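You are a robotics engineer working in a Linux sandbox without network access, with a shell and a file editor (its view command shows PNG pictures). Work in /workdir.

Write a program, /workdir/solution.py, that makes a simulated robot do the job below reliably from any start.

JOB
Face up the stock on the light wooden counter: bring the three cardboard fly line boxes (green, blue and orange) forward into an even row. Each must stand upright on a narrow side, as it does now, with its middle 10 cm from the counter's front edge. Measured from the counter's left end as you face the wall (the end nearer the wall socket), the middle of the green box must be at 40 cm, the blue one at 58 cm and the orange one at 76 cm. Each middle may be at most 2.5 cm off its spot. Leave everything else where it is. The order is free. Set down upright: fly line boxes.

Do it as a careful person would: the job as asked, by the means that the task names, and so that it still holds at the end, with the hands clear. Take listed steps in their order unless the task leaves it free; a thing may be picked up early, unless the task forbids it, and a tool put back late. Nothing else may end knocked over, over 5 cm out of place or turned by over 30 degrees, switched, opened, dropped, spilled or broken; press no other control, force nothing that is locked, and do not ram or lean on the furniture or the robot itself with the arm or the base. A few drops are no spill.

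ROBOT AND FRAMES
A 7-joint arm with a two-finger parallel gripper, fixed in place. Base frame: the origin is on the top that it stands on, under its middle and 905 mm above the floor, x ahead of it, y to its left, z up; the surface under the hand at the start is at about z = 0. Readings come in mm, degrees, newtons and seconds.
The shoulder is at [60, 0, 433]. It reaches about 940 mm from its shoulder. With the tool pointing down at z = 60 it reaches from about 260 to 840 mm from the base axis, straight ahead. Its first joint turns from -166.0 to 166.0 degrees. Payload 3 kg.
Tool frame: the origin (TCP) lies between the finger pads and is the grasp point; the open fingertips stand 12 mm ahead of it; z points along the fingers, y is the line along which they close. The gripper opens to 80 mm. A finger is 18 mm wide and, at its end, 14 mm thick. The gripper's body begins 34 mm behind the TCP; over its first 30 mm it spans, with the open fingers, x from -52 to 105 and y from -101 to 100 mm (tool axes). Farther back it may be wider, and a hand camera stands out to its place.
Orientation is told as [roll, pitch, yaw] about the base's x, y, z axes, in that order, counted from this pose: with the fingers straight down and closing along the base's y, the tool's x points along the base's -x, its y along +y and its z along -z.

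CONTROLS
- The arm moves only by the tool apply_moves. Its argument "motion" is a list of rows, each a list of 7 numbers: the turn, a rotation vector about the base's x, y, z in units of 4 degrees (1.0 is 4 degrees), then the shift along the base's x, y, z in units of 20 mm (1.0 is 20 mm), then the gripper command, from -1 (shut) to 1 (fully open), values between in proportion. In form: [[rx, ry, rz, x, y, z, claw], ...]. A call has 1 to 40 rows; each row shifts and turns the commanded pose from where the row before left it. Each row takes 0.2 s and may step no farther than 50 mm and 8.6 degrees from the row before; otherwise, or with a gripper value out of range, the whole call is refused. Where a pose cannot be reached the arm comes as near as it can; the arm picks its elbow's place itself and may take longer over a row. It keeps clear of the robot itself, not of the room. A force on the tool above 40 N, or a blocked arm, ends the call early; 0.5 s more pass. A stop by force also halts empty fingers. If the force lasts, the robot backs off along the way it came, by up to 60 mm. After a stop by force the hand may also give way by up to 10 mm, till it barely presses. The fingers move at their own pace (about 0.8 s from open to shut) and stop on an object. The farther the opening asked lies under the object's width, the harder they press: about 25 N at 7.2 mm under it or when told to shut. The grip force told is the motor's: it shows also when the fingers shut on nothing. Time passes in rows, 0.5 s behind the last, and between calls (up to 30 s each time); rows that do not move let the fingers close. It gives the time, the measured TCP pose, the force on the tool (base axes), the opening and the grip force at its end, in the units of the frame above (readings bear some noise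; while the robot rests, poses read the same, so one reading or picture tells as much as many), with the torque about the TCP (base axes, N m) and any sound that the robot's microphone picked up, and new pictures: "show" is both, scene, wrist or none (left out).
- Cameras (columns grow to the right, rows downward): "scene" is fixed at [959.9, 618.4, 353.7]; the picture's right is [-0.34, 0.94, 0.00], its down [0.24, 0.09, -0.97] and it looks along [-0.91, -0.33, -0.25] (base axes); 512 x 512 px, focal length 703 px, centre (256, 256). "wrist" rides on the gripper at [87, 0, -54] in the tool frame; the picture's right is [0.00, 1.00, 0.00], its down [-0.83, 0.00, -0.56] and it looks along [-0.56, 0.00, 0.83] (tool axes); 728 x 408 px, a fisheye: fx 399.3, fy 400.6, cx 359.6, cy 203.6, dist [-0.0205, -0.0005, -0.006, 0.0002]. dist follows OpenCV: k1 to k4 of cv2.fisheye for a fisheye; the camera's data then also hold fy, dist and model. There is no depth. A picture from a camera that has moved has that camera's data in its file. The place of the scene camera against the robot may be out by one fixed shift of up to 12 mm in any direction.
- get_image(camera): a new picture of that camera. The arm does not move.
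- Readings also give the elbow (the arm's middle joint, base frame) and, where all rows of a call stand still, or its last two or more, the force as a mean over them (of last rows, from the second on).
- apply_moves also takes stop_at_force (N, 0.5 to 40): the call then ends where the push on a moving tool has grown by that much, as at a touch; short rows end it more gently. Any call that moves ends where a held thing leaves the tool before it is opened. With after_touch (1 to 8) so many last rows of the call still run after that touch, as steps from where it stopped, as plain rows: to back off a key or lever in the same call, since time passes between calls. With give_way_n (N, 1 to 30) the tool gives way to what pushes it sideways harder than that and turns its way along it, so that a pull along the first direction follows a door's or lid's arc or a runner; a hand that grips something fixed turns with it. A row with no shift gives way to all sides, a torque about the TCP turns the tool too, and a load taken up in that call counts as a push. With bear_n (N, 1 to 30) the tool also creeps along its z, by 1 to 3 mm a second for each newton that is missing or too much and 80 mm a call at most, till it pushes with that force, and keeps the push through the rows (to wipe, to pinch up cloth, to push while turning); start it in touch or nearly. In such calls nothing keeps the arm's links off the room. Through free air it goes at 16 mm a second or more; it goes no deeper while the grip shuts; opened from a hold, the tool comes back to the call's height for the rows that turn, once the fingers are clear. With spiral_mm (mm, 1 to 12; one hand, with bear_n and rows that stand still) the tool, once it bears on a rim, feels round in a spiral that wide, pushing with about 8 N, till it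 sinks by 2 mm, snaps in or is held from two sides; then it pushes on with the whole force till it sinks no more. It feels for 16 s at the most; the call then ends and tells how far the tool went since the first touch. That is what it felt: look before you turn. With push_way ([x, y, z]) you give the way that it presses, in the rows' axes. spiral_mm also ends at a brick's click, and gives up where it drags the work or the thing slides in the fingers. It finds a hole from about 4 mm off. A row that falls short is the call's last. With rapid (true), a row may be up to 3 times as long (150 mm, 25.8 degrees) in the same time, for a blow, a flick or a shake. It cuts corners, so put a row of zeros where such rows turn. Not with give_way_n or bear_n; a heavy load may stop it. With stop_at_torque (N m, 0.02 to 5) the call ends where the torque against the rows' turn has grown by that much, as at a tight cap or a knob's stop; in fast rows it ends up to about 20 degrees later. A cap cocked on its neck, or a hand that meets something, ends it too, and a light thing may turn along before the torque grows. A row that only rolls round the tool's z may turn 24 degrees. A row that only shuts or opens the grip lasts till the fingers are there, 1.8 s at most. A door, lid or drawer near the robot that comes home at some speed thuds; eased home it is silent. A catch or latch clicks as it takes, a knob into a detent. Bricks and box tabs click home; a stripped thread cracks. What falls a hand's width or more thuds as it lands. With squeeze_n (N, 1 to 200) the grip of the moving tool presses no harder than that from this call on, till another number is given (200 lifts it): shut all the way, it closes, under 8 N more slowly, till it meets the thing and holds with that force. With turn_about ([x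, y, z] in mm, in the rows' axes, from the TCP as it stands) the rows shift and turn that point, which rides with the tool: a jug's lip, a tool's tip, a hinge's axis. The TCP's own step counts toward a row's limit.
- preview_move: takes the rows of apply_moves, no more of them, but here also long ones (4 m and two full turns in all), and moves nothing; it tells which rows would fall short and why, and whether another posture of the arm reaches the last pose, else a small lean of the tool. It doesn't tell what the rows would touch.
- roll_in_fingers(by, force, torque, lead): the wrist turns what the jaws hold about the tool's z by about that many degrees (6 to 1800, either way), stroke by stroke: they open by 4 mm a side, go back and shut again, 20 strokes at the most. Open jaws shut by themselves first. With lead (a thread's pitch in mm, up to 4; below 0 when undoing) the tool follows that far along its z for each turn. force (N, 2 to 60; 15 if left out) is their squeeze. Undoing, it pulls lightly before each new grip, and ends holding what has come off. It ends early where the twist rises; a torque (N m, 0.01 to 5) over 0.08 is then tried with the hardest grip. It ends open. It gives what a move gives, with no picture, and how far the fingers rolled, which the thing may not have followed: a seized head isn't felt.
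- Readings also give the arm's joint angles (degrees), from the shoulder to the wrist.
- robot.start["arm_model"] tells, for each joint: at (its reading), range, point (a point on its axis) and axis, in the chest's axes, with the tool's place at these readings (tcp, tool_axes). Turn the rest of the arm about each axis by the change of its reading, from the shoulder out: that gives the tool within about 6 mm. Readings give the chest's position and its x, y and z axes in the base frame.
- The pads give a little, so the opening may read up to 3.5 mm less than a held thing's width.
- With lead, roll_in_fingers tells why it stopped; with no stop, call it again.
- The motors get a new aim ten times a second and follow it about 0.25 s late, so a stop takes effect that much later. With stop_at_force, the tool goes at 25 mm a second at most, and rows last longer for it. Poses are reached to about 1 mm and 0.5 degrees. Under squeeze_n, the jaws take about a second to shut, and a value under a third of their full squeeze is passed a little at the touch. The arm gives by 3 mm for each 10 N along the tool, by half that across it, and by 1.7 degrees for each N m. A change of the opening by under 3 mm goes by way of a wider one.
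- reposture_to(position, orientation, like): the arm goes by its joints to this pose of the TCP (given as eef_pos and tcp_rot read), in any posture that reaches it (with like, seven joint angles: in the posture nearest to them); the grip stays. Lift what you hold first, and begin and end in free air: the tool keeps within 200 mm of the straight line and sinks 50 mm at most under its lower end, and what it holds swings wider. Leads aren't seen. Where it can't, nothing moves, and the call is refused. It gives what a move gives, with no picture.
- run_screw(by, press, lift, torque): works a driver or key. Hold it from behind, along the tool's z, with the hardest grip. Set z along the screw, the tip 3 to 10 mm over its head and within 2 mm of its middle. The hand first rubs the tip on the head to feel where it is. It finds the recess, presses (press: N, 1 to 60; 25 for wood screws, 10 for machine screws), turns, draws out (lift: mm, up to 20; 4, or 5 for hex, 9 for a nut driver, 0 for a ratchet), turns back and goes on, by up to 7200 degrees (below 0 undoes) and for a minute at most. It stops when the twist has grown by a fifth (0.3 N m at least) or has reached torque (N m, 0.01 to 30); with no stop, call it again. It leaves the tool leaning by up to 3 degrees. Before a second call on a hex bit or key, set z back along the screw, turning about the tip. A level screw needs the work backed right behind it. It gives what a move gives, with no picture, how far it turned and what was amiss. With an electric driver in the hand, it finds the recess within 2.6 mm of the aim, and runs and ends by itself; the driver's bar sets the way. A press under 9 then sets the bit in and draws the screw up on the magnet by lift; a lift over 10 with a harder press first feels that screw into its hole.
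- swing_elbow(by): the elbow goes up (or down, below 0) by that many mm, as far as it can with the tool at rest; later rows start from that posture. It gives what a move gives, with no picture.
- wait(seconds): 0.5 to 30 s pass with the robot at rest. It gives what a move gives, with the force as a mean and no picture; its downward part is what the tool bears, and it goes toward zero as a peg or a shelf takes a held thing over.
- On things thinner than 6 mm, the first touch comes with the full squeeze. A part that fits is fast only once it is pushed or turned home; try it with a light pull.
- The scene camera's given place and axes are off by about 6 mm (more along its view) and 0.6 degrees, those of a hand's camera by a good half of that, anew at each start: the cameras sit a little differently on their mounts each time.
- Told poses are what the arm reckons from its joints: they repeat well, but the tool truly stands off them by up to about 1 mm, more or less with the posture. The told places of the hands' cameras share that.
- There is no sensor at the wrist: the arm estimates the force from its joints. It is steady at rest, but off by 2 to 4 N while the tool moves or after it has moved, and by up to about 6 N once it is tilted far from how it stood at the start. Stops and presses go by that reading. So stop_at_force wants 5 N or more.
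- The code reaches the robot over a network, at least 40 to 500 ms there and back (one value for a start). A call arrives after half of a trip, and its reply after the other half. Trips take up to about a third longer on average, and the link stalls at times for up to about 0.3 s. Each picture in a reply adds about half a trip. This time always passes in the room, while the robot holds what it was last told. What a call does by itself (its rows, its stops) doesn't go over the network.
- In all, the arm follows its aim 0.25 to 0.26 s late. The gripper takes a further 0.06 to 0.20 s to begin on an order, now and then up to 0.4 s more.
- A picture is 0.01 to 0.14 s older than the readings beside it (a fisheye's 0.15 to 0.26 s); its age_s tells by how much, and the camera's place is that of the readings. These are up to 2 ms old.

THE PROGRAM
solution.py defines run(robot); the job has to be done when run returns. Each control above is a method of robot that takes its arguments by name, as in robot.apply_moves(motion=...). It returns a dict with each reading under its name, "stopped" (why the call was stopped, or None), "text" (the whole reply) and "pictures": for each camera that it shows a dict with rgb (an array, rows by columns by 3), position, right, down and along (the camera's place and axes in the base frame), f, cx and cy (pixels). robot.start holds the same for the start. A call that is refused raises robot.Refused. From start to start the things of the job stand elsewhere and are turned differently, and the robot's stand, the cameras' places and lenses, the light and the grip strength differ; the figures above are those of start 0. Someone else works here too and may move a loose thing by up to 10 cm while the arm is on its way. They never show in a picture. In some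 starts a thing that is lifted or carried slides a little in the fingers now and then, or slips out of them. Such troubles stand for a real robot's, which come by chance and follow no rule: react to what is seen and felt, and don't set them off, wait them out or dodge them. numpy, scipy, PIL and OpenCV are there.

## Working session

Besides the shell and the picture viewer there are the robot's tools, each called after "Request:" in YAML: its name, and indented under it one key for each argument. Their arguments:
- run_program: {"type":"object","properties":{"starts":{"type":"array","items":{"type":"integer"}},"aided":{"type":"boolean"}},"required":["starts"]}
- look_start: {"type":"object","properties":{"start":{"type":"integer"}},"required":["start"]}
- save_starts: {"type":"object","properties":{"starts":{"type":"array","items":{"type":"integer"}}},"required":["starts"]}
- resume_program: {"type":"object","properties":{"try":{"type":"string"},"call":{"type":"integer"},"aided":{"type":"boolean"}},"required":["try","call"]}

Start 0 reads:
t: 0.0
eef_pos: [152.7, 438.7, 299.5]
tcp_rot: [-0.2, 0.1, 0.0]
force: [0.0, 0.0, 0.0]
wrist_torque: [0.0, 0.0, 0.0]
width: 79.9
gripper_force: 0.1
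joint angles: [74.8, -4.7, 3.3, 145.9, 0.6, 39.0, 77.6]
elbow: [70.1, 56.1, 755.0]
chest position: [0.1, -0.0, 433.0]
chest axes: [[1.0, 0.0, 0.0], [0.0, 1.0, 0.0], [0.0, 0.0, 1.0]]
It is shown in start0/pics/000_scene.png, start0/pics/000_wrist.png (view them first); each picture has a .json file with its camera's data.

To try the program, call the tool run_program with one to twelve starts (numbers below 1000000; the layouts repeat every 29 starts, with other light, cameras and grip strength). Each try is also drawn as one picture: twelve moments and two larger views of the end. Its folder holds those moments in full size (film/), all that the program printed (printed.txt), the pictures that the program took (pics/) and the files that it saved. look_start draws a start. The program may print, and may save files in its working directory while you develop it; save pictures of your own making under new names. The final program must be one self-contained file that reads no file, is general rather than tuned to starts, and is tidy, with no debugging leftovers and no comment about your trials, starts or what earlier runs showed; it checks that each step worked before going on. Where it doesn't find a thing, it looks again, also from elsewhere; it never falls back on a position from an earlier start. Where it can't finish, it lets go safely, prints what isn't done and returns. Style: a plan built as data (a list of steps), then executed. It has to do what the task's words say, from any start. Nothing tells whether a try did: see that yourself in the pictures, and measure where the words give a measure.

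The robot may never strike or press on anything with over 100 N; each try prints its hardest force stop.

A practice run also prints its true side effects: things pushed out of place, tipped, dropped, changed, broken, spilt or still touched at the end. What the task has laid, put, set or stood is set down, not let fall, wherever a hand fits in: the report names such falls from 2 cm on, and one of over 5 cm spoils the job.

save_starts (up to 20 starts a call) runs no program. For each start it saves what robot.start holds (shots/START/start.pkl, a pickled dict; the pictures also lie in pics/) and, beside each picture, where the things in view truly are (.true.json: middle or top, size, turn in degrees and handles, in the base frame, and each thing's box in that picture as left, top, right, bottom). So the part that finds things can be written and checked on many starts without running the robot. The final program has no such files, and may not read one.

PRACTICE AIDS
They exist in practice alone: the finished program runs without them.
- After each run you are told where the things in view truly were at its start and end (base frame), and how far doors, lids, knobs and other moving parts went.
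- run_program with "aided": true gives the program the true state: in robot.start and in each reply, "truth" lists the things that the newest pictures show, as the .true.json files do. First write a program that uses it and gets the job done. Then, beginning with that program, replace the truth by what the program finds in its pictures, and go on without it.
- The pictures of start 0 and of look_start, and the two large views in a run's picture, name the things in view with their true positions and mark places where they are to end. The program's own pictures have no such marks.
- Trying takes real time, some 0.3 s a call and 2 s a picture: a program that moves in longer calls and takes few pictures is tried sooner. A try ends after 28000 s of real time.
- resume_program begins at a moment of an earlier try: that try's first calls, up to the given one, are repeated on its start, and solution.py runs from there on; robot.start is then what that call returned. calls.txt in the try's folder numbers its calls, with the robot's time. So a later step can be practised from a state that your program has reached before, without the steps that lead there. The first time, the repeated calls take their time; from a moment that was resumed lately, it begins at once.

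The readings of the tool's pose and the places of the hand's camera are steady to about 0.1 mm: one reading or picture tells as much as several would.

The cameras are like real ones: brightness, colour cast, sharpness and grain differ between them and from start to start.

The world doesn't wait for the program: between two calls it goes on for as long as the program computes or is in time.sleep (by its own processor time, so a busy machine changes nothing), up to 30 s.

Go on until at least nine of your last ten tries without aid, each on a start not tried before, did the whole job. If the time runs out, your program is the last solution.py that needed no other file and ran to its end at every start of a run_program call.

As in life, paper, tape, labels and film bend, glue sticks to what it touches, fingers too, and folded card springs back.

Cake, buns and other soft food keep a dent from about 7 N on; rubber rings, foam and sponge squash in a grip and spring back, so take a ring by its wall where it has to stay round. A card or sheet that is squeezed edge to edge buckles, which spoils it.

View /workdir/start0/pics/000_scene.png

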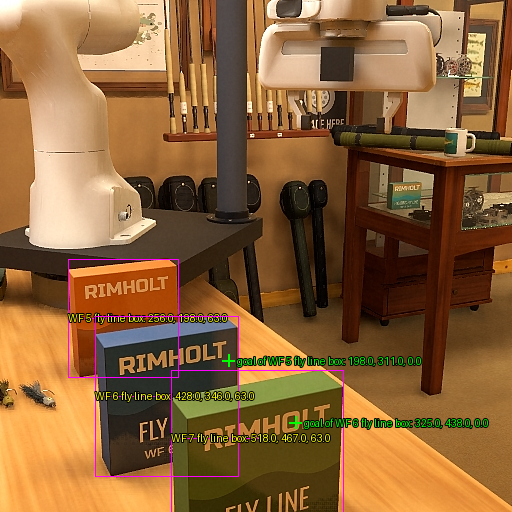

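View /workdir/start0/pics/000_wrist.png

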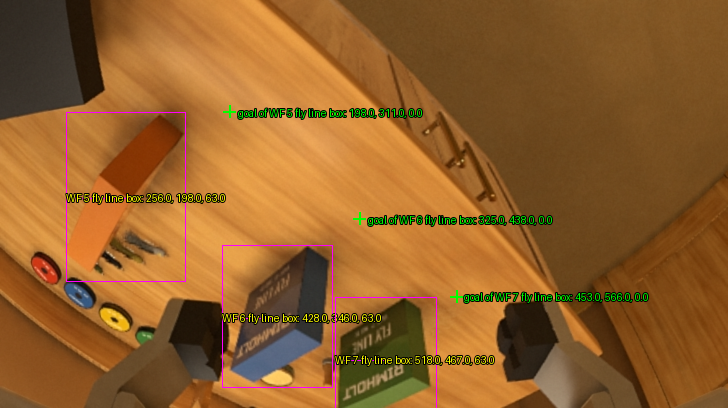

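```bash
cd /workdir; ls -laR . | head -50; for f in start0/pics/*.json; do echo $f; cat $f; echo; done; nproc; python3 -c "import cv2, scipy, numpy; print(cv2.__version__, scipy.__version__, numpy.__version__)"
```

```text
.:
total 16
drwxr-xr-x  4 agent agent 4096 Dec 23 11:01 .
drwxr-xr-x 22 root  root  4096 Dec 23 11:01 ..
drwxr-xr-x  2 agent agent 4096 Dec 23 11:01 pics
drwxr-xr-x  3 agent agent 4096 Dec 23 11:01 start0

./pics:
total 8
drwxr-xr-x 2 agent agent 4096 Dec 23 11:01 .
drwxr-xr-x 4 agent agent 4096 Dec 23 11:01 ..

./start0:
total 12
drwxr-xr-x 3 agent agent 4096 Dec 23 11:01 .
drwxr-xr-x 4 agent agent 4096 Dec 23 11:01 ..
drwxr-xr-x 2 agent agent 4096 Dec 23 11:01 pics

./start0/pics:
total 780
drwxr-xr-x 2 agent agent   4096 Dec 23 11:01 .
drwxr-xr-x 3 agent agent   4096 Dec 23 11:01 ..
-rw-r--r-- 1 agent agent    192 Jan  1  1970 000_scene.json
-rw-r--r-- 1 agent agent 402213 Jan  1  1970 000_scene.png
-rw-r--r-- 1 agent agent    270 Jan  1  1970 000_wrist.json
-rw-r--r-- 1 agent agent 372956 Jan  1  1970 000_wrist.png
start0/pics/000_scene.json
{"position": [959.9, 618.4, 353.7], "right": [-0.343, 0.9393, 0.0], "down": [0.2365, 0.0864, -0.9678], "along": [-0.909, -0.332, -0.2518], "f": 703.4, "cx": 256.0, "cy": 256.0, "age_s": 0.038}
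start0/pics/000_wrist.json
{"position": [67.4, 438.1, 353.6], "right": [-0.0015, 1.0, -0.0042], "down": [0.8283, 0.0036, 0.5604], "along": [0.5604, -0.0027, -0.8283], "f": 399.3, "cx": 359.6, "cy": 203.6, "fy": 400.6, "dist": [-0.0205, -0.0005, -0.006, 0.0002], "model": "fisheye", "age_s": 0.259}
2
4.12.0 1.16.1 2.3.5
```

Request:
save_starts:
  starts: [0,1,2,3,4,5,6,7,8,9,10,11,12,13,14,15,16,17,18,19]

```text
shots/0: start.pkl, pics/000_scene.true.json, pics/000_wrist.true.json
shots/1: start.pkl, pics/000_scene.true.json, pics/000_wrist.true.json
shots/2: start.pkl, pics/000_scene.true.json, pics/000_wrist.true.json
shots/3: start.pkl, pics/000_scene.true.json, pics/000_wrist.true.json
shots/4: start.pkl, pics/000_scene.true.json, pics/000_wrist.true.json
shots/5: start.pkl, pics/000_scene.true.json, pics/000_wrist.true.json
shots/6: start.pkl, pics/000_scene.true.json, pics/000_wrist.true.json
shots/7: start.pkl, pics/000_scene.true.json, pics/000_wrist.true.json
shots/8: start.pkl, pics/000_scene.true.json, pics/000_wrist.true.json
shots/9: start.pkl, pics/000_scene.true.json, pics/000_wrist.true.json
shots/10: start.pkl, pics/000_scene.true.json, pics/000_wrist.true.json
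shots/11: start.pkl, pics/000_scene.true.json, pics/000_wrist.true.json
shots/12: start.pkl, pics/000_scene.true.json, pics/000_wrist.true.json
shots/13: start.pkl, pics/000_scene.true.json, pics/000_wrist.true.json
shots/14: start.pkl, pics/000_scene.true.json, pics/000_wrist.true.json
shots/15: start.pkl, pics/000_scene.true.json, pics/000_wrist.true.json
shots/16: start.pkl, pics/000_scene.true.json, pics/000_wrist.true.json
shots/17: start.pkl, pics/000_scene.true.json, pics/000_wrist.true.json
shots/18: start.pkl, pics/000_scene.true.json, pics/000_wrist.true.json
shots/19: start.pkl, pics/000_scene.true.json, pics/000_wrist.true.json
```

Request:
look_start:
  start: 1

```text
t: 0.0
eef_pos: [278.7, 398.0, 249.6]
tcp_rot: [0.0, 0.0, 0.0]
force: [0.0, 0.0, 0.0]
wrist_torque: [0.0, 0.0, 0.0]
width: 80.0
gripper_force: 0.0
joint angles: [61.1, 3.0, 0.1, 146.3, 0.0, 30.8, 61.2]
elbow: [107.8, 86.1, 744.0]
chest position: [0.2, 0.1, 432.9]
chest axes: [[1.0, 0.0, 0.0], [0.0, 1.0, 0.0], [0.0, 0.0, 1.0]]
pictures: runs/002_start1/pics/000_scene.png, runs/002_start1/pics/000_wrist.png
```

Request:
save_starts:
  starts: [20,21,22,23,24,25,26,27,28]

```text
shots/20: start.pkl, pics/000_scene.true.json, pics/000_wrist.true.json
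shots/21: start.pkl, pics/000_scene.true.json, pics/000_wrist.true.json
shots/22: start.pkl, pics/000_scene.true.json, pics/000_wrist.true.json
shots/23: start.pkl, pics/000_scene.true.json, pics/000_wrist.true.json
shots/24: start.pkl, pics/000_scene.true.json, pics/000_wrist.true.json
shots/25: start.pkl, pics/000_scene.true.json, pics/000_wrist.true.json
shots/26: start.pkl, pics/000_scene.true.json, pics/000_wrist.true.json
shots/27: start.pkl, pics/000_scene.true.json, pics/000_wrist.true.json
shots/28: start.pkl, pics/000_scene.true.json, pics/000_wrist.true.json
```

```bash
cd /workdir; ls shots/0 shots/0/pics; cat shots/0/pics/*.true.json; python3 -c "
import pickle
d=pickle.load(open('shots/0/start.pkl','rb'))
for k,v in d.items():
    if k=='pictures':
        for c,p in v.items(): print(c,{a:(b if a!='rgb' else b.shape) for a,b in p.items()})
    else: print(k,v)
"
```

```text
shots/0:
pics
start.pkl

shots/0/pics:
000_scene.json
000_scene.png
000_scene.true.json
000_wrist.json
000_wrist.png
000_wrist.true.json
{"time_s": 0.0, "things": [{"name": "WF 5 fly line box", "centre": [256.0, 198.0, 63.0], "size": [125.0, 35.0, 125.0], "yaw": 135.0, "tilt": 0, "foot_top_z": [0.0, 125.0], "box": [68, 259, 178, 377]}, {"name": "rigging counter", "top": [325.0, 170.0, 0.0], "size": [540.0, 1480.0], "yaw": 135.0}, {"name": "WF 6 fly line box", "centre": [428.0, 346.0, 63.0], "size": [125.0, 35.0, 125.0], "yaw": 135.0, "tilt": 0, "foot_top_z": [0.0, 125.0], "box": [95, 316, 238, 476]}, {"name": "WF 7 fly line box", "centre": [518.0, 467.0, 63.0], "size": [125.0, 35.0, 125.0], "yaw": 135.0, "tilt": 0, "foot_top_z": [0.0, 125.0], "box": [171, 370, 343, 512]}]}{"time_s": 0.0, "things": [{"name": "WF 5 fly line box", "centre": [256.0, 198.0, 63.0], "size": [125.0, 35.0, 125.0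], "yaw": 135.0, "tilt": 0, "foot_top_z": [0.0, 125.0], "box": [66, 112, 185, 281]}, {"name": "rigging counter", "top": [325.0, 170.0, 0.0], "size": [540.0, 1480.0], "yaw": 135.0}, {"name": "WF 6 fly line box", "centre": [428.0, 346.0, 63.0], "size": [125.0, 35.0, 125.0], "yaw": 135.0, "tilt": 0, "foot_top_z": [0.0, 125.0], "box": [222, 245, 332, 387]}, {"name": "WF 7 fly line box", "centre": [518.0, 467.0, 63.0], "size": [125.0, 35.0, 125.0], "yaw": 135.0, "tilt": 0, "foot_top_z": [0.0, 125.0], "box": [335, 297, 436, 418]}]}stopped None
text t: 0.0
eef_pos: [152.7, 438.7, 299.5]
tcp_rot: [-0.2, 0.1, 0.0]
force: [0.0, 0.0, 0.0]
wrist_torque: [0.0, 0.0, 0.0]
width: 79.9
gripper_force: 0.1
joint angles: [74.8, -4.7, 3.3, 145.9, 0.6, 39.0, 77.6]
elbow: [70.1, 56.1, 755.0]
chest position: [0.1, -0.0, 433.0]
chest axes: [[1.0, 0.0, 0.0], [0.0, 1.0, 0.0], [0.0, 0.0, 1.0]]
t 0.0
eef_pos [152.7, 438.7, 299.5]
tcp_rot [-0.2, 0.1, 0.0]
force [0.0, 0.0, 0.0]
wrist_torque [0.0, 0.0, 0.0]
width 79.9
gripper_force 0.1
joint angles [74.8, -4.7, 3.3, 145.9, 0.6, 39.0, 77.6]
elbow [70.1, 56.1, 755.0]
chest position [0.1, -0.0, 433.0]
chest axes [[1.0, 0.0, 0.0], [0.0, 1.0, 0.0], [0.0, 0.0, 1.0]]
scene {'position': array([959.9, 618.4, 353.7]), 'right': array([-0.343 ,  0.9393,  0.    ]), 'down': array([ 0.2365,  0.0864, -0.9678]), 'along': array([-0.909 , -0.332 , -0.2518]), 'f': 703.4, 'cx': 256.0, 'cy': 256.0, 'age_s': 0.038, 'rgb': (512, 512, 3)}
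wrist {'position': array([ 67.4, 438.1, 353.6]), 'right': array([-0.0015,  1.    , -0.0042]), 'down': array([0.8283, 0.0036, 0.5604]), 'along': array([ 0.5604, -0.0027, -0.8283]), 'f': 399.3, 'cx': 359.6, 'cy': 203.6, 'fy': 400.6, 'dist': array([-0.0205, -0.0005, -0.006 ,  0.0002]), 'model': 'fisheye', 'age_s': 0.259, 'rgb': (408, 728, 3)}
arm_model {'at': [74.79, -4.68, 3.29, 145.93, 0.55, 38.98, 77.62], 'range': [[-164.0, 164.0], [-99.0, 99.0], [-164.0, 164.0], [6.0, 174.0], [-164.0, 164.0], [-33.0, 179.0], [-209.0, 119.0]], 'point': [[60.0, 0.0, 0.0], [60.0, 0.0, 0.0], [53.2, -24.9, 315.0], [70.2, 55.6, 321.7], [134.3, 353.4, 73.8], [134.3, 353.4, 73.8], [152.9, 439.0, -33.5]], 'axis': [[0.0, 0.0, 1.0], [-0.965, 0.2623, 0.0], [-0.0214, -0.0787, 0.9967], [-0.9784, 0.2067, -0.0047], [0.1329, 0.6115, -0.78], [-0.9768, 0.214, 0.0014], [-0.0022, -0.0037, -1.0]], 'slides': [False, False, False, False, False, False, False], 'tcp': [152.7, 438.6, -133.5], 'tool_axes': [[-1.0, -0.0004, 0.0022], [-0.0004, 1.0, -0.0037], [-0.0022, -0.0037, -1.0]]}
```

```bash
cd /workdir; cat > ov.py <<'E'
import pickle,json,numpy as np
from PIL import Image
for s in range(29):
    d=pickle.load(open(f'shots/{s}/start.pkl','rb'))
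    T={}
    for c in('scene','wrist'):
        for t in json.load(open(f'shots/{s}/pics/000_{c}.true.json'))['things']: T[t['name']]=t
    print(s,d['eef_pos'],d['tcp_rot'],d['joint angles'],'scene',d['pictures']['scene']['position'],d['pictures']['scene']['along'],d['pictures']['scene']['f'])
    c=T.get('rigging counter')
    for n,t in sorted(T.items()):
        e=''
        if c and 'centre' in t:
            a=np.radians(c['yaw']); u=np.array([np.cos(a),np.sin(a)]); v=np.array([-u[1],u[0]])
            p=np.array(t['centre'][:2])-c['top'][:2]
            e='front %.0f left %.0f'%(c['size'][0]/2-p@u, c['size'][1]/2+p@v)
        print('    ',n,{k:v for k,v in t.items() if k not in('name','box','foot_top_z')},e)
for k in range(0,29,6):
    W=Image.new('RGB',(1240*2*3//4,512*3*3//4))
    for i,s in enumerate(range(k,min(k+6,29))):
        d=pickle.load(open(f'shots/{s}/start.pkl','rb'))
        im=Image.new('RGB',(1240,512)); im.paste(Image.fromarray(d['pictures']['scene']['rgb']),(0,0)); im.paste(Image.fromarray(d['pictures']['wrist']['rgb']),(512,0))
        W.paste(im.resize((930,384)),((i%2)*930,(i//2)*384))
    W.save(f'pics/ov{k}.png')
E
python3 ov.py
```

```text
0 [152.7, 438.7, 299.5] [-0.2, 0.1, 0.0] [74.8, -4.7, 3.3, 145.9, 0.6, 39.0, 77.6] scene [959.9 618.4 353.7] [-0.909  -0.332  -0.2518] 703.4
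     WF 5 fly line box {'centre': [256.0, 198.0, 63.0], 'size': [125.0, 35.0, 125.0], 'yaw': 135.0, 'tilt': 0} front 201 left 769
     WF 6 fly line box {'centre': [428.0, 346.0, 63.0], 'size': [125.0, 35.0, 125.0], 'yaw': 135.0, 'tilt': 0} front 218 left 543
     WF 7 fly line box {'centre': [518.0, 467.0, 63.0], 'size': [125.0, 35.0, 125.0], 'yaw': 135.0, 'tilt': 0} front 196 left 394
     rigging counter {'top': [325.0, 170.0, 0.0], 'size': [540.0, 1480.0], 'yaw': 135.0} 
1 [278.7, 398.0, 249.6] [0.0, 0.0, 0.0] [61.1, 3.0, 0.1, 146.3, 0.0, 30.8, 61.2] scene [1006.6  606.1  490.4] [-0.8733 -0.2571 -0.4138] 703.4
     WF 5 fly line box {'centre': [353.0, 276.0, 63.0], 'size': [125.0, 35.0, 125.0], 'yaw': 135.0, 'tilt': 0} front 214 left 695
     WF 6 fly line box {'centre': [444.0, 334.0, 63.0], 'size': [125.0, 35.0, 125.0], 'yaw': 135.0, 'tilt': 0} front 237 left 590
     WF 7 fly line box {'centre': [479.0, 540.0, 63.0], 'size': [125.0, 35.0, 125.0], 'yaw': 135.0, 'tilt': 0} front 117 left 420
     felt dauber {'centre': [658.0, 431.0, 27.0], 'size': [22.0, 22.0, 53.0], 'yaw': 135.0, 'tilt': 0} front 320 left 370
     rigging counter {'top': [361.0, 205.0, 0.0], 'size': [540.0, 1480.0], 'yaw': 135.0} 
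     streamer fly {'centre': [447.0, 79.0, 5.0], 'size': [74.0, 23.0, 9.0], 'yaw': -155.0, 'tilt': 0} front 420 left 768
2 [273.6, 388.9, 323.5] [0.0, 0.0, 0.0] [59.0, -8.4, 2.3, 145.9, 0.5, 42.6, 60.9] scene [ 593.7 1019.2  487. ] [-0.2199 -0.8646 -0.4518] 703.4
     WF 5 fly line box {'centre': [490.0, 254.0, 63.0], 'size': [125.0, 35.0, 125.0], 'yaw': 135.0, 'tilt': 0} front 277 left 664
     WF 6 fly line box {'centre': [541.0, 419.0, 63.0], 'size': [125.0, 35.0, 125.0], 'yaw': 135.0, 'tilt': 0} front 196 left 511
     WF 7 fly line box {'centre': [537.0, 567.0, 63.0], 'size': [125.0, 35.0, 125.0], 'yaw': 135.0, 'tilt': 0} front 89 left 409
     rigging counter {'top': [431.0, 205.0, 0.0], 'size': [540.0, 1480.0], 'yaw': 135.0} 
     streamer fly {'centre': [438.0, 149.0, 5.0], 'size': [74.0, 23.0, 9.0], 'yaw': -119.0, 'tilt': 0} front 315 left 775
3 [557.5, 49.0, 242.3] [0.0, 0.0, 0.0] [4.6, 10.1, 1.0, 137.5, -0.3, 32.3, 5.9] scene [757.4 900.7 515.1] [-0.4121 -0.7744 -0.4801] 692.6
     WF 5 fly line box {'centre': [334.0, 192.0, 63.0], 'size': [125.0, 35.0, 125.0], 'yaw': 135.0, 'tilt': 0} front 211 left 768
     WF 6 fly line box {'centre': [549.0, 310.0, 63.0], 'size': [125.0, 35.0, 125.0], 'yaw': 135.0, 'tilt': 0} front 279 left 533
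     WF 7 fly line box {'centre': [499.0, 577.0, 63.0], 'size': [125.0, 35.0, 125.0], 'yaw': 135.0, 'tilt': 0} front 55 left 379
     felt dauber {'centre': [659.0, 362.0, 27.0], 'size': [22.0, 22.0, 53.0], 'yaw': 135.0, 'tilt': 0} front 320 left 418
     ferrule wax tin {'centre': [694.0, 270.0, 8.0], 'size': [60.0, 60.0, 16.0], 'yaw': -135.0, 'tilt': 0} front 410 left 459
     notched rod rest {'centre': [659.0, 164.0, 58.0], 'size': [70.0, 60.0, 116.0], 'yaw': 135.0, 'tilt': 0} front 460 left 558
     rigging counter {'top': [396.0, 170.0, 0.0], 'size': [540.0, 1480.0], 'yaw': 135.0} 
     rod turner plug {'centre': [897.0, 206.0, 175.0], 'size': [36.0, 40.0, 43.0], 'yaw': -135.0, 'tilt': 90} front 599 left 360
     streamer fly {'centre': [416.0, 127.0, 5.0], 'size': [74.0, 23.0, 9.0], 'yaw': -119.0, 'tilt': 0} front 315 left 756
     tippet spool {'centre': [482.0, -112.0, 6.0], 'size': [64.0, 64.0, 11.0], 'yaw': -155.0, 'tilt': 0} front 530 left 879
4 [540.4, -145.6, 231.6] [0.0, 0.0, 0.0] [-15.8, 11.8, -1.1, 137.2, 0.4, 31.0, -17.2] scene [1676.7  891.6  444.3] [-0.7826 -0.599  -0.1695] 703.4
     WF 5 fly line box {'centre': [380.0, -48.0, 63.0], 'size': [125.0, 35.0, 125.0], 'yaw': 90.0, 'tilt': 0} front 208 left 760
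     WF 6 fly line box {'centre': [538.0, -70.0, 63.0], 'size': [125.0, 35.0, 125.0], 'yaw': 90.0, 'tilt': 0} front 230 left 602
     WF 7 fly line box {'centre': [794.0, 29.0, 63.0], 'size': [125.0, 35.0, 125.0], 'yaw': 90.0, 'tilt': 0} front 131 left 346
     felt dauber {'centre': [715.0, -160.0, 27.0], 'size': [22.0, 22.0, 53.0], 'yaw': 90.0, 'tilt': 0} front 320 left 425
     ferrule wax tin {'centre': [675.0, -250.0, 8.0], 'size': [60.0, 60.0, 16.0], 'yaw': -180.0, 'tilt': 0} front 410 left 465
     notched rod rest {'centre': [575.0, -300.0, 58.0], 'size': [70.0, 60.0, 116.0], 'yaw': 90.0, 'tilt': 0} front 460 left 565
     rigging counter {'top': [400.0, -110.0, 0.0], 'size': [540.0, 1480.0], 'yaw': 90.0} 
     rod turner plug {'centre': [780.0, -438.0, 175.0], 'size': [36.0, 40.0, 43.0], 'yaw': -180.0, 'tilt': 90} front 598 left 360
     streamer fly {'centre': [317.0, -261.0, 5.0], 'size': [74.0, 23.0, 9.0], 'yaw': 160.0, 'tilt': 0} front 421 left 823
     tippet spool {'centre': [255.0, -370.0, 6.0], 'size': [64.0, 64.0, 11.0], 'yaw': 160.0, 'tilt': 0} front 530 left 885
5 [177.3, 408.2, 245.3] [0.0, 0.0, 0.0] [73.2, -0.5, 0.8, 151.8, 0.0, 28.7, 74.0] scene [ 904.5 1255.6  628.8] [-0.4541 -0.7837 -0.4239] 703.4
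     WF 5 fly line box {'centre': [416.0, 272.0, 63.0], 'size': [125.0, 35.0, 125.0], 'yaw': 135.0, 'tilt': 0} front 262 left 703
     WF 6 fly line box {'centre': [512.0, 369.0, 63.0], 'size': [125.0, 35.0, 125.0], 'yaw': 135.0, 'tilt': 0} front 261 left 567
     WF 7 fly line box {'centre': [604.0, 546.0, 63.0], 'size': [125.0, 35.0, 125.0], 'yaw': 135.0, 'tilt': 0} front 201 left 377
     rigging counter {'top': [396.0, 240.0, 0.0], 'size': [540.0, 1480.0], 'yaw': 135.0} 
     streamer fly {'centre': [368.0, 100.0, 5.0], 'size': [74.0, 23.0, 9.0], 'yaw': -131.0, 'tilt': 0} front 349 left 859
6 [214.1, 341.0, 309.4] [0.0, 0.0, 0.1] [64.8, -18.6, 1.0, 158.9, 0.4, 39.8, 65.3] scene [ 360.7 1303.4  610.2] [-0.0139 -0.9155 -0.402 ] 703.4
     WF 5 fly line box {'centre': [395.0, 218.0, 63.0], 'size': [125.0, 35.0, 125.0], 'yaw': 135.0, 'tilt': 0} front 235 left 657
     WF 6 fly line box {'centre': [448.0, 243.0, 63.0], 'size': [125.0, 35.0, 125.0], 'yaw': 135.0, 'tilt': 0} front 254 left 601
     WF 7 fly line box {'centre': [554.0, 412.0, 63.0], 'size': [125.0, 35.0, 125.0], 'yaw': 135.0, 'tilt': 0} front 210 left 407
     rigging counter {'top': [361.0, 134.0, 0.0], 'size': [540.0, 1480.0], 'yaw': 135.0} 
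     streamer fly {'centre': [396.0, 107.0, 5.0], 'size': [74.0, 23.0, 9.0], 'yaw': -119.0, 'tilt': 0} front 314 left 734
7 [201.6, 441.6, 243.7] [0.0, 0.0, 0.0] [71.9, 5.1, 0.3, 144.5, -0.1, 30.3, 72.3] scene [1075.3 1139.3  567.9] [-0.6074 -0.7076 -0.361 ] 703.4
     WF 5 fly line box {'centre': [426.0, 227.0, 63.0], 'size': [125.0, 35.0, 125.0], 'yaw': 135.0, 'tilt': 0} front 251 left 678
     WF 6 fly line box {'centre': [530.0, 301.0, 63.0], 'size': [125.0, 35.0, 125.0], 'yaw': 135.0, 'tilt': 0} front 272 left 553
     WF 7 fly line box {'centre': [622.0, 512.0, 63.0], 'size': [125.0, 35.0, 125.0], 'yaw': 135.0, 'tilt': 0} front 188 left 338
     rigging counter {'top': [396.0, 170.0, 0.0], 'size': [540.0, 1480.0], 'yaw': 135.0} 
8 [394.8, 380.0, 252.2] [0.0, 0.0, 0.0] [46.1, 9.7, 2.5, 136.2, -0.8, 34.1, 49.2] scene [964.9 846.7 394.3] [-0.7078 -0.6338 -0.3119] 703.4
     WF 5 fly line box {'centre': [371.0, 236.0, 63.0], 'size': [125.0, 35.0, 125.0], 'yaw': 135.0, 'tilt': 0} 
     WF 6 fly line box {'centre': [527.0, 388.0, 63.0], 'size': [125.0, 35.0, 125.0], 'yaw': 135.0, 'tilt': 0} 
     WF 7 fly line box {'centre': [627.0, 545.0, 63.0], 'size': [125.0, 35.0, 125.0], 'yaw': 135.0, 'tilt': 0} 
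     felt dauber {'centre': [696.0, 399.0, 27.0], 'size': [22.0, 22.0, 53.0], 'yaw': 135.0, 'tilt': 0} 
     ferrule wax tin {'centre': [731.0, 307.0, 8.0], 'size': [60.0, 60.0, 16.0], 'yaw': -135.0, 'tilt': 0} 
     notched rod rest {'centre': [696.0, 201.0, 58.0], 'size': [70.0, 60.0, 116.0], 'yaw': 135.0, 'tilt': 0} 
     streamer fly {'centre': [485.0, 46.0, 5.0], 'size': [74.0, 23.0, 9.0], 'yaw': -155.0, 'tilt': 0} 
9 [469.4, 9.8, 226.0] [0.0, 0.1, 0.0] [0.9, 0.8, 0.4, 154.6, 0.0, 24.7, 1.4] scene [-381.1  273.4  383.6] [ 0.9711  0.0342 -0.2364] 609.0
     WF 5 fly line box {'centre': [379.0, 273.0, 63.0], 'size': [125.0, 35.0, 125.0], 'yaw': 135.0, 'tilt': 0} front 235 left 679
     WF 6 fly line box {'centre': [513.0, 407.0, 63.0], 'size': [125.0, 35.0, 125.0], 'yaw': 135.0, 'tilt': 0} front 235 left 490
     WF 7 fly line box {'centre': [603.0, 583.0, 63.0], 'size': [125.0, 35.0, 125.0], 'yaw': 135.0, 'tilt': 0} front 174 left 302
     ferrule wax tin {'centre': [651.0, 297.0, 8.0], 'size': [60.0, 60.0, 16.0], 'yaw': -135.0, 'tilt': 0} front 410 left 470
     notched rod rest {'centre': [615.0, 191.0, 58.0], 'size': [70.0, 60.0, 116.0], 'yaw': 135.0, 'tilt': 0} front 460 left 570
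     rigging counter {'top': [361.0, 205.0, 0.0], 'size': [540.0, 1480.0], 'yaw': 135.0} 
     spray bottle {'centre': [240.0, -255.0, 135.0], 'size': [111.0, 58.0, 270.0], 'yaw': -75.0, 'tilt': 0} front 510 left 1151
     streamer fly {'centre': [372.0, 154.0, 5.0], 'size': [74.0, 23.0, 9.0], 'yaw': -119.0, 'tilt': 0} front 314 left 768
     tippet spool {'centre': [589.0, 83.0, 6.0], 'size': [64.0, 64.0, 11.0], 'yaw': -104.0, 'tilt': 0} front 517 left 665
10 [108.7, 521.5, 322.9] [0.0, 0.0, 0.0] [84.9, 4.2, -0.3, 130.7, 0.1, 45.2, 84.6] scene [ 539.  1018.2  492.6] [-0.2895 -0.8488 -0.4425] 530.5
     WF 5 fly line box {'centre': [442.0, 186.0, 63.0], 'size': [125.0, 35.0, 125.0], 'yaw': 135.0, 'tilt': 0} front 291 left 696
     WF 6 fly line box {'centre': [478.0, 297.0, 63.0], 'size': [125.0, 35.0, 125.0], 'yaw': 135.0, 'tilt': 0} front 238 left 592
     WF 7 fly line box {'centre': [551.0, 426.0, 63.0], 'size': [125.0, 35.0, 125.0], 'yaw': 135.0, 'tilt': 0} front 199 left 449
     rigging counter {'top': [396.0, 170.0, 0.0], 'size': [540.0, 1480.0], 'yaw': 135.0} 
11 [-25.6, 512.2, 252.7] [0.0, 0.0, 0.0] [125.2, 12.6, -25.3, 133.4, 9.2, 35.5, 93.0] scene [992.2 678.1 407.2] [-0.8741 -0.3525 -0.3342] 696.3
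     WF 5 fly line box {'centre': [392.0, 317.0, 63.0], 'size': [125.0, 35.0, 125.0], 'yaw': 135.0, 'tilt': 0} 
     WF 6 fly line box {'centre': [519.0, 351.0, 63.0], 'size': [125.0, 35.0, 125.0], 'yaw': 135.0, 'tilt': 0} 
     WF 7 fly line box {'centre': [490.0, 600.0, 63.0], 'size': [125.0, 35.0, 125.0], 'yaw': 135.0, 'tilt': 0} 
12 [512.0, 225.5, 271.9] [0.0, 0.0, 0.1] [26.5, 7.1, 0.0, 136.0, 0.0, 37.0, 26.4] scene [764.4 940.3 354.1] [-0.4654 -0.8453 -0.2625] 703.4
     WF 5 fly line box {'centre': [332.0, 196.0, 63.0], 'size': [125.0, 35.0, 125.0], 'yaw': 135.0, 'tilt': 0} front 206 left 767
     WF 6 fly line box {'centre': [538.0, 358.0, 63.0], 'size': [125.0, 35.0, 125.0], 'yaw': 135.0, 'tilt': 0} front 237 left 507
     WF 7 fly line box {'centre': [569.0, 470.0, 63.0], 'size': [125.0, 35.0, 125.0], 'yaw': 135.0, 'tilt': 0} front 180 left 406
     felt dauber {'centre': [662.0, 365.0, 27.0], 'size': [22.0, 22.0, 53.0], 'yaw': 135.0, 'tilt': 0} front 320 left 414
     ferrule wax tin {'centre': [697.0, 273.0, 8.0], 'size': [60.0, 60.0, 16.0], 'yaw': -135.0, 'tilt': 0} front 410 left 454
     notched rod rest {'centre': [662.0, 167.0, 58.0], 'size': [70.0, 60.0, 116.0], 'yaw': 135.0, 'tilt': 0} front 460 left 554
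     rigging counter {'top': [396.0, 170.0, 0.0], 'size': [540.0, 1480.0], 'yaw': 135.0} 
     rod turner plug {'centre': [897.0, 206.0, 175.0], 'size': [36.0, 40.0, 43.0], 'yaw': -135.0, 'tilt': 90} front 599 left 360
     streamer fly {'centre': [452.0, 12.0, 5.0], 'size': [74.0, 23.0, 9.0], 'yaw': -155.0, 'tilt': 0} front 421 left 812
     tippet spool {'centre': [485.0, -109.0, 6.0], 'size': [64.0, 64.0, 11.0], 'yaw': -155.0, 'tilt': 0} front 530 left 874
13 [414.6, 287.5, 240.3] [0.0, 0.0, 0.0] [38.7, 4.7, 0.3, 145.9, -0.1, 29.4, 39.1] scene [ 654.4 1335.6  591.7] [-0.2331 -0.893  -0.3849] 703.4
     WF 5 fly line box {'centre': [318.0, 222.0, 63.0], 'size': [125.0, 35.0, 125.0], 'yaw': 135.0, 'tilt': 0} front 228 left 758
     WF 6 fly line box {'centre': [481.0, 354.0, 63.0], 'size': [125.0, 35.0, 125.0], 'yaw': 135.0, 'tilt': 0} front 249 left 550
     WF 7 fly line box {'centre': [596.0, 520.0, 63.0], 'size': [125.0, 35.0, 125.0], 'yaw': 135.0, 'tilt': 0} front 213 left 351
     felt dauber {'centre': [567.0, 341.0, 27.0], 'size': [22.0, 22.0, 53.0], 'yaw': 135.0, 'tilt': 0} front 319 left 498
     ferrule wax tin {'centre': [602.0, 249.0, 8.0], 'size': [60.0, 60.0, 16.0], 'yaw': -135.0, 'tilt': 0} front 409 left 538
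     notched rod rest {'centre': [567.0, 143.0, 58.0], 'size': [70.0, 60.0, 116.0], 'yaw': 135.0, 'tilt': 0} front 460 left 638
     rigging counter {'top': [361.0, 205.0, 0.0], 'size': [540.0, 1480.0], 'yaw': 135.0} 
     rod turner plug {'centre': [861.0, 242.0, 175.0], 'size': [36.0, 40.0, 43.0], 'yaw': -135.0, 'tilt': 90} front 597 left 360
     streamer fly {'centre': [357.0, -12.0, 5.0], 'size': [74.0, 23.0, 9.0], 'yaw': -155.0, 'tilt': 0} front 421 left 896
     tippet spool {'centre': [441.0, -77.0, 6.0], 'size': [64.0, 64.0, 11.0], 'yaw': -138.0, 'tilt': 0} front 526 left 883
14 [525.8, -17.5, 266.0] [0.0, 0.0, 0.1] [-42.9, 3.1, 40.4, 143.7, -3.6, 34.0, 0.4] scene [1201.3  -65.2  484.2] [-0.8911 -0.0091 -0.4537] 703.4
     WF 5 fly line box {'centre': [358.0, -97.0, 63.0], 'size': [125.0, 35.0, 125.0], 'yaw': 90.0, 'tilt': 0} front 207 left 732
     WF 6 fly line box {'centre': [638.0, -142.0, 63.0], 'size': [125.0, 35.0, 125.0], 'yaw': 90.0, 'tilt': 0} front 252 left 452
     WF 7 fly line box {'centre': [771.0, -17.0, 63.0], 'size': [125.0, 35.0, 125.0], 'yaw': 90.0, 'tilt': 0} front 127 left 319
     felt dauber {'centre': [712.0, -210.0, 27.0], 'size': [22.0, 22.0, 53.0], 'yaw': 90.0, 'tilt': 0} front 320 left 378
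     ferrule wax tin {'centre': [672.0, -300.0, 8.0], 'size': [60.0, 60.0, 16.0], 'yaw': -180.0, 'tilt': 0} front 410 left 418
     notched rod rest {'centre': [572.0, -350.0, 58.0], 'size': [70.0, 60.0, 116.0], 'yaw': 90.0, 'tilt': 0} front 460 left 518
     rigging counter {'top': [350.0, -160.0, 0.0], 'size': [540.0, 1480.0], 'yaw': 90.0} 
     streamer fly {'centre': [314.0, -311.0, 5.0], 'size': [74.0, 23.0, 9.0], 'yaw': 160.0, 'tilt': 0} front 421 left 776
15 [-10.6, 403.8, 314.4] [0.1, 0.1, -0.2] [60.2, -16.9, 41.2, 152.0, 16.7, 41.9, 87.8] scene [1006.3  791.6  398.5] [-0.7897 -0.5246 -0.3181] 703.4
     WF 5 fly line box {'centre': [356.0, 295.0, 63.0], 'size': [125.0, 35.0, 125.0], 'yaw': 135.0, 'tilt': 0} front 203 left 680
     WF 6 fly line box {'centre': [559.0, 383.0, 63.0], 'size': [125.0, 35.0, 125.0], 'yaw': 135.0, 'tilt': 0} front 284 left 474
     WF 7 fly line box {'centre': [606.0, 583.0, 63.0], 'size': [125.0, 35.0, 125.0], 'yaw': 135.0, 'tilt': 0} front 176 left 299
     rigging counter {'top': [361.0, 205.0, 0.0], 'size': [540.0, 1480.0], 'yaw': 135.0} 
16 [306.6, 352.4, 305.6] [0.0, 0.0, 0.0] [52.4, -8.4, 2.7, 149.2, 0.6, 39.2, 54.5] scene [823.3 971.6 359.2] [-0.4967 -0.8263 -0.2656] 703.4
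     WF 5 fly line box {'centre': [384.0, 265.0, 63.0], 'size': [125.0, 35.0, 125.0], 'yaw': 135.0, 'tilt': 0} 
     WF 6 fly line box {'centre': [528.0, 351.0, 63.0], 'size': [125.0, 35.0, 125.0], 'yaw': 135.0, 'tilt': 0} 
     WF 7 fly line box {'centre': [594.0, 573.0, 63.0], 'size': [125.0, 35.0, 125.0], 'yaw': 135.0, 'tilt': 0} 
     streamer fly {'centre': [465.0, 75.0, 5.0], 'size': [74.0, 23.0, 9.0], 'yaw': -143.0, 'tilt': 0} 
17 [48.3, 388.5, 290.7] [0.0, 0.0, -0.1] [64.7, -14.9, 28.9, 156.9, 12.0, 36.8, 83.1] scene [ 609.1 1409.7  440.2] [-0.2303 -0.9452 -0.2316] 703.4
     WF 5 fly line box {'centre': [452.0, 230.0, 63.0], 'size': [125.0, 35.0, 125.0], 'yaw': 135.0, 'tilt': 0} 
     WF 6 fly line box {'centre': [503.0, 276.0, 63.0], 'size': [125.0, 35.0, 125.0], 'yaw': 135.0, 'tilt': 0} 
     WF 7 fly line box {'centre': [588.0, 495.0, 63.0], 'size': [125.0, 35.0, 125.0], 'yaw': 135.0, 'tilt': 0} 
18 [319.4, 414.7, 229.3] [0.0, 0.0, 0.0] [56.8, 10.5, 1.1, 139.7, -0.4, 29.8, 58.3] scene [811.6 947.8 462.7] [-0.5072 -0.7558 -0.4142] 703.4
     WF 5 fly line box {'centre': [332.0, 260.0, 63.0], 'size': [125.0, 35.0, 125.0], 'yaw': 135.0, 'tilt': 0} front 211 left 771
     WF 6 fly line box {'centre': [491.0, 356.0, 63.0], 'size': [125.0, 35.0, 125.0], 'yaw': 135.0, 'tilt': 0} front 255 left 591
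     WF 7 fly line box {'centre': [559.0, 562.0, 63.0], 'size': [125.0, 35.0, 125.0], 'yaw': 135.0, 'tilt': 0} front 158 left 397
     felt dauber {'centre': [658.0, 432.0, 27.0], 'size': [22.0, 22.0, 53.0], 'yaw': 135.0, 'tilt': 0} front 319 left 419
     ferrule wax tin {'centre': [694.0, 340.0, 8.0], 'size': [60.0, 60.0, 16.0], 'yaw': -135.0, 'tilt': 0} front 410 left 459
     notched rod rest {'centre': [658.0, 234.0, 58.0], 'size': [70.0, 60.0, 116.0], 'yaw': 135.0, 'tilt': 0} front 460 left 559
     rigging counter {'top': [396.0, 240.0, 0.0], 'size': [540.0, 1480.0], 'yaw': 135.0} 
     streamer fly {'centre': [448.0, 79.0, 5.0], 'size': [74.0, 23.0, 9.0], 'yaw': -155.0, 'tilt': 0} front 421 left 817
19 [33.0, 471.7, 330.8] [-0.1, 0.1, 0.0] [69.6, -4.9, 23.7, 140.1, 3.0, 44.6, 91.1] scene [1022.3 1235.2  515.8] [-0.6037 -0.7389 -0.2993] 703.4
     WF 5 fly line box {'centre': [421.0, 248.0, 63.0], 'size': [125.0, 35.0, 125.0], 'yaw': 135.0, 'tilt': 0} front 233 left 667
     WF 6 fly line box {'centre': [549.0, 378.0, 63.0], 'size': [125.0, 35.0, 125.0], 'yaw': 135.0, 'tilt': 0} front 231 left 485
     WF 7 fly line box {'centre': [601.0, 502.0, 63.0], 'size': [125.0, 35.0, 125.0], 'yaw': 135.0, 'tilt': 0} front 180 left 360
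     rigging counter {'top': [396.0, 170.0, 0.0], 'size': [540.0, 1480.0], 'yaw': 135.0} 
20 [471.8, 112.2, 226.7] [0.0, 0.0, 0.1] [15.0, 2.9, 0.2, 151.5, 0.0, 25.7, 15.2] scene [725.5 928.9 518.9] [-0.4253 -0.7626 -0.4874] 691.4
     WF 5 fly line box {'centre': [312.0, 247.0, 63.0], 'size': [125.0, 35.0, 125.0], 'yaw': 135.0, 'tilt': 0} front 206 left 745
     WF 6 fly line box {'centre': [489.0, 360.0, 63.0], 'size': [125.0, 35.0, 125.0], 'yaw': 135.0, 'tilt': 0} front 251 left 540
     WF 7 fly line box {'centre': [575.0, 531.0, 63.0], 'size': [125.0, 35.0, 125.0], 'yaw': 135.0, 'tilt': 0} front 191 left 358
     ferrule wax tin {'centre': [691.0, 337.0, 8.0], 'size': [60.0, 60.0, 16.0], 'yaw': -135.0, 'tilt': 0} front 410 left 413
     notched rod rest {'centre': [655.0, 231.0, 58.0], 'size': [70.0, 60.0, 116.0], 'yaw': 135.0, 'tilt': 0} front 460 left 514
     rigging counter {'top': [361.0, 205.0, 0.0], 'size': [540.0, 1480.0], 'yaw': 135.0} 
     rod turner plug {'centre': [861.0, 242.0, 175.0], 'size': [36.0, 40.0, 43.0], 'yaw': -135.0, 'tilt': 90} front 597 left 360
     spray bottle trigger {'centre': [231.0, -219.0, 225.0], 'handles': [[229.0, -213.0, 220.0]], 'moves': 'turns', 'axis': [-0.97, -0.26, 0.0], 'pivot': [232.0, -223.0, 248.0], 'now': -0.0, 'shut_open': [0.0, 20.0]} front 478 left 1132
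     streamer fly {'centre': [413.0, 194.0, 5.0], 'size': [74.0, 23.0, 9.0], 'yaw': -119.0, 'tilt': 0} front 315 left 711
     tippet spool {'centre': [629.0, 123.0, 6.0], 'size': [64.0, 64.0, 11.0], 'yaw': -104.0, 'tilt': 0} front 517 left 608
21 [540.5, 45.3, 258.0] [0.0, 0.0, 0.0] [4.7, 5.7, 0.6, 140.7, -0.1, 33.6, 5.4] scene [626.5 952.5 351.8] [-0.3251 -0.9095 -0.2591] 703.4
     WF 5 fly line box {'centre': [292.0, 139.0, 63.0], 'size': [125.0, 35.0, 125.0], 'yaw': 135.0, 'tilt': 0} front 218 left 785
     WF 6 fly line box {'centre': [433.0, 230.0, 63.0], 'size': [125.0, 35.0, 125.0], 'yaw': 135.0, 'tilt': 0} front 253 left 621
     WF 7 fly line box {'centre': [551.0, 504.0, 63.0], 'size': [125.0, 35.0, 125.0], 'yaw': 135.0, 'tilt': 0} front 143 left 344
     felt dauber {'centre': [603.0, 306.0, 27.0], 'size': [22.0, 22.0, 53.0], 'yaw': 135.0, 'tilt': 0} front 319 left 447
     ferrule wax tin {'centre': [639.0, 214.0, 8.0], 'size': [60.0, 60.0, 16.0], 'yaw': -135.0, 'tilt': 0} front 410 left 487
     notched rod rest {'centre': [603.0, 108.0, 58.0], 'size': [70.0, 60.0, 116.0], 'yaw': 135.0, 'tilt': 0} front 460 left 587
     rigging counter {'top': [361.0, 134.0, 0.0], 'size': [540.0, 1480.0], 'yaw': 135.0} 
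     rod turner plug {'centre': [861.0, 171.0, 175.0], 'size': [36.0, 40.0, 43.0], 'yaw': -135.0, 'tilt': 90} front 597 left 360
     streamer fly {'centre': [360.0, 71.0, 5.0], 'size': [74.0, 23.0, 9.0], 'yaw': -119.0, 'tilt': 0} front 314 left 785
     tippet spool {'centre': [426.0, -168.0, 6.0], 'size': [64.0, 64.0, 11.0], 'yaw': -155.0, 'tilt': 0} front 530 left 908
22 [104.3, 489.5, 257.1] [0.1, 0.0, 0.0] [85.3, 7.0, -0.5, 139.1, 0.1, 33.8, 84.7] scene [ 671.3 1070.2  451.6] [-0.3904 -0.8485 -0.3572] 603.8
     WF 5 fly line box {'centre': [311.0, 170.0, 63.0], 'size': [125.0, 35.0, 125.0], 'yaw': 135.0, 'tilt': 0} front 210 left 800
     WF 6 fly line box {'centre': [451.0, 313.0, 63.0], 'size': [125.0, 35.0, 125.0], 'yaw': 135.0, 'tilt': 0} front 208 left 600
     WF 7 fly line box {'centre': [591.0, 566.0, 63.0], 'size': [125.0, 35.0, 125.0], 'yaw': 135.0, 'tilt': 0} front 128 left 322
     rigging counter {'top': [396.0, 170.0, 0.0], 'size': [540.0, 1480.0], 'yaw': 135.0} 
23 [297.2, 383.7, 274.7] [0.0, 0.0, 0.0] [57.5, -1.1, 0.7, 146.4, 0.0, 34.7, 58.3] scene [1049.4  710.   465.7] [-0.8049 -0.4274 -0.4116] 703.4
     WF 5 fly line box {'centre': [372.0, 245.0, 63.0], 'size': [125.0, 35.0, 125.0], 'yaw': 135.0, 'tilt': 0} front 200 left 704
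     WF 6 fly line box {'centre': [530.0, 323.0, 63.0], 'size': [125.0, 35.0, 125.0], 'yaw': 135.0, 'tilt': 0} front 257 left 537
     WF 7 fly line box {'centre': [665.0, 498.0, 63.0], 'size': [125.0, 35.0, 125.0], 'yaw': 135.0, 'tilt': 0} front 228 left 318
     rigging counter {'top': [396.0, 170.0, 0.0], 'size': [540.0, 1480.0], 'yaw': 135.0} 
     streamer fly {'centre': [462.0, 73.0, 5.0], 'size': [74.0, 23.0, 9.0], 'yaw': -143.0, 'tilt': 0} front 385 left 762
24 [483.9, -35.0, 302.0] [-0.2, 0.1, 0.5] [9.9, -9.0, -15.0, 150.2, -4.0, 38.7, -2.3] scene [1110.8  222.2  415.2] [-0.8623 -0.3549 -0.3613] 703.4
     WF 5 fly line box {'centre': [341.0, -107.0, 63.0], 'size': [125.0, 35.0, 125.0], 'yaw': 90.0, 'tilt': 0} 
     WF 6 fly line box {'centre': [544.0, -118.0, 63.0], 'size': [125.0, 35.0, 125.0], 'yaw': 90.0, 'tilt': 0} 
     WF 7 fly line box {'centre': [660.0, 27.0, 63.0], 'size': [125.0, 35.0, 125.0], 'yaw': 90.0, 'tilt': 0} 
     felt dauber {'centre': [670.0, -210.0, 27.0], 'size': [22.0, 22.0, 53.0], 'yaw': 90.0, 'tilt': 0} 
     ferrule wax tin {'centre': [630.0, -300.0, 8.0], 'size': [60.0, 60.0, 16.0], 'yaw': -180.0, 'tilt': 0} 
     notched rod rest {'centre': [530.0, -350.0, 58.0], 'size': [70.0, 60.0, 116.0], 'yaw': 90.0, 'tilt': 0} 
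     streamer fly {'centre': [292.0, -275.0, 5.0], 'size': [74.0, 23.0, 9.0], 'yaw': 172.0, 'tilt': 0} 
25 [493.6, 262.9, 303.1] [-0.1, 0.1, 0.0] [30.7, 3.7, 0.5, 134.7, -0.1, 41.7, 31.3] scene [680.2 979.6 407.4] [-0.3333 -0.8811 -0.3356] 703.4
     WF 5 fly line box {'centre': [351.0, 223.0, 63.0], 'size': [125.0, 35.0, 125.0], 'yaw': 135.0, 'tilt': 0} front 201 left 734
     WF 6 fly line box {'centre': [562.0, 383.0, 63.0], 'size': [125.0, 35.0, 125.0], 'yaw': 135.0, 'tilt': 0} front 237 left 472
     WF 7 fly line box {'centre': [598.0, 500.0, 63.0], 'size': [125.0, 35.0, 125.0], 'yaw': 135.0, 'tilt': 0} front 179 left 364
     felt dauber {'centre': [672.0, 375.0, 27.0], 'size': [22.0, 22.0, 53.0], 'yaw': 135.0, 'tilt': 0} front 320 left 400
     ferrule wax tin {'centre': [708.0, 284.0, 8.0], 'size': [60.0, 60.0, 16.0], 'yaw': -135.0, 'tilt': 0} front 410 left 439
     notched rod rest {'centre': [672.0, 177.0, 58.0], 'size': [70.0, 60.0, 116.0], 'yaw': 135.0, 'tilt': 0} front 460 left 540
     rigging counter {'top': [396.0, 170.0, 0.0], 'size': [540.0, 1480.0], 'yaw': 135.0} 
     rod turner plug {'centre': [897.0, 206.0, 175.0], 'size': [36.0, 40.0, 43.0], 'yaw': -135.0, 'tilt': 90} front 599 left 360
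     streamer fly {'centre': [462.0, 23.0, 5.0], 'size': [74.0, 23.0, 9.0], 'yaw': -155.0, 'tilt': 0} front 421 left 797
     tippet spool {'centre': [546.0, -42.0, 6.0], 'size': [64.0, 64.0, 11.0], 'yaw': -138.0, 'tilt': 0} front 526 left 784
26 [484.8, -14.5, 262.7] [0.0, 0.0, 0.0] [19.5, -3.4, -21.9, 151.4, -2.4, 31.7, -0.3] scene [-225.1  771.5  493.1] [ 0.6583 -0.7093 -0.2521] 703.4
     WF 5 fly line box {'centre': [464.0, -32.0, 63.0], 'size': [125.0, 35.0, 125.0], 'yaw': 90.0, 'tilt': 0} front 192 left 726
     WF 6 fly line box {'centre': [712.0, -111.0, 63.0], 'size': [125.0, 35.0, 125.0], 'yaw': 90.0, 'tilt': 0} front 271 left 478
     WF 7 fly line box {'centre': [783.0, -31.0, 63.0], 'size': [125.0, 35.0, 125.0], 'yaw': 90.0, 'tilt': 0} front 191 left 407
     ferrule wax tin {'centre': [754.0, -250.0, 8.0], 'size': [60.0, 60.0, 16.0], 'yaw': -180.0, 'tilt': 0} front 410 left 436
     notched rod rest {'centre': [654.0, -300.0, 58.0], 'size': [70.0, 60.0, 116.0], 'yaw': 90.0, 'tilt': 0} front 460 left 536
     rigging counter {'top': [450.0, -110.0, 0.0], 'size': [540.0, 1480.0], 'yaw': 90.0} 
     streamer fly {'centre': [396.0, -261.0, 5.0], 'size': [74.0, 23.0, 9.0], 'yaw': 160.0, 'tilt': 0} front 421 left 794
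     tippet spool {'centre': [409.0, -366.0, 6.0], 'size': [64.0, 64.0, 11.0], 'yaw': 177.0, 'tilt': 0} front 526 left 781
27 [454.0, 170.5, 305.9] [0.0, 0.0, 0.0] [21.1, -8.6, 2.4, 149.3, 0.6, 39.3, 23.0] scene [864.  868.2 367. ] [-0.5942 -0.7545 -0.2785] 703.4
     WF 5 fly line box {'centre': [333.0, 213.0, 63.0], 'size': [125.0, 35.0, 125.0], 'yaw': 135.0, 'tilt': 0} front 195 left 754
     WF 6 fly line box {'centre': [527.0, 330.0, 63.0], 'size': [125.0, 35.0, 125.0], 'yaw': 135.0, 'tilt': 0} front 249 left 534
     WF 7 fly line box {'centre': [585.0, 442.0, 63.0], 'size': [125.0, 35.0, 125.0], 'yaw': 135.0, 'tilt': 0} front 211 left 414
     felt dauber {'centre': [642.0, 345.0, 27.0], 'size': [22.0, 22.0, 53.0], 'yaw': 135.0, 'tilt': 0} front 320 left 442
     ferrule wax tin {'centre': [677.0, 253.0, 8.0], 'size': [60.0, 60.0, 16.0], 'yaw': -135.0, 'tilt': 0} front 410 left 483
     notched rod rest {'centre': [642.0, 147.0, 58.0], 'size': [70.0, 60.0, 116.0], 'yaw': 135.0, 'tilt': 0} front 460 left 582
     rigging counter {'top': [396.0, 170.0, 0.0], 'size': [540.0, 1480.0], 'yaw': 135.0} 
     streamer fly {'centre': [432.0, -8.0, 5.0], 'size': [74.0, 23.0, 9.0], 'yaw': -155.0, 'tilt': 0} front 421 left 840
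     tippet spool {'centre': [465.0, -129.0, 6.0], 'size': [64.0, 64.0, 11.0], 'yaw': -155.0, 'tilt': 0} front 530 left 903
28 [244.7, 435.9, 324.3] [0.1, 0.0, -0.2] [64.3, -3.8, 2.7, 140.5, 0.3, 43.3, 67.0] scene [876.  869.6 474.8] [-0.6271 -0.6478 -0.4325] 703.4
     WF 5 fly line box {'centre': [366.0, 221.0, 63.0], 'size': [125.0, 35.0, 125.0], 'yaw': 135.0, 'tilt': 0} front 213 left 775
     WF 6 fly line box {'centre': [495.0, 376.0, 63.0], 'size': [125.0, 35.0, 125.0], 'yaw': 135.0, 'tilt': 0} front 194 left 574
     WF 7 fly line box {'centre': [601.0, 516.0, 63.0], 'size': [125.0, 35.0, 125.0], 'yaw': 135.0, 'tilt': 0} front 170 left 400
     rigging counter {'top': [431.0, 205.0, 0.0], 'size': [540.0, 1480.0], 'yaw': 135.0} 
```

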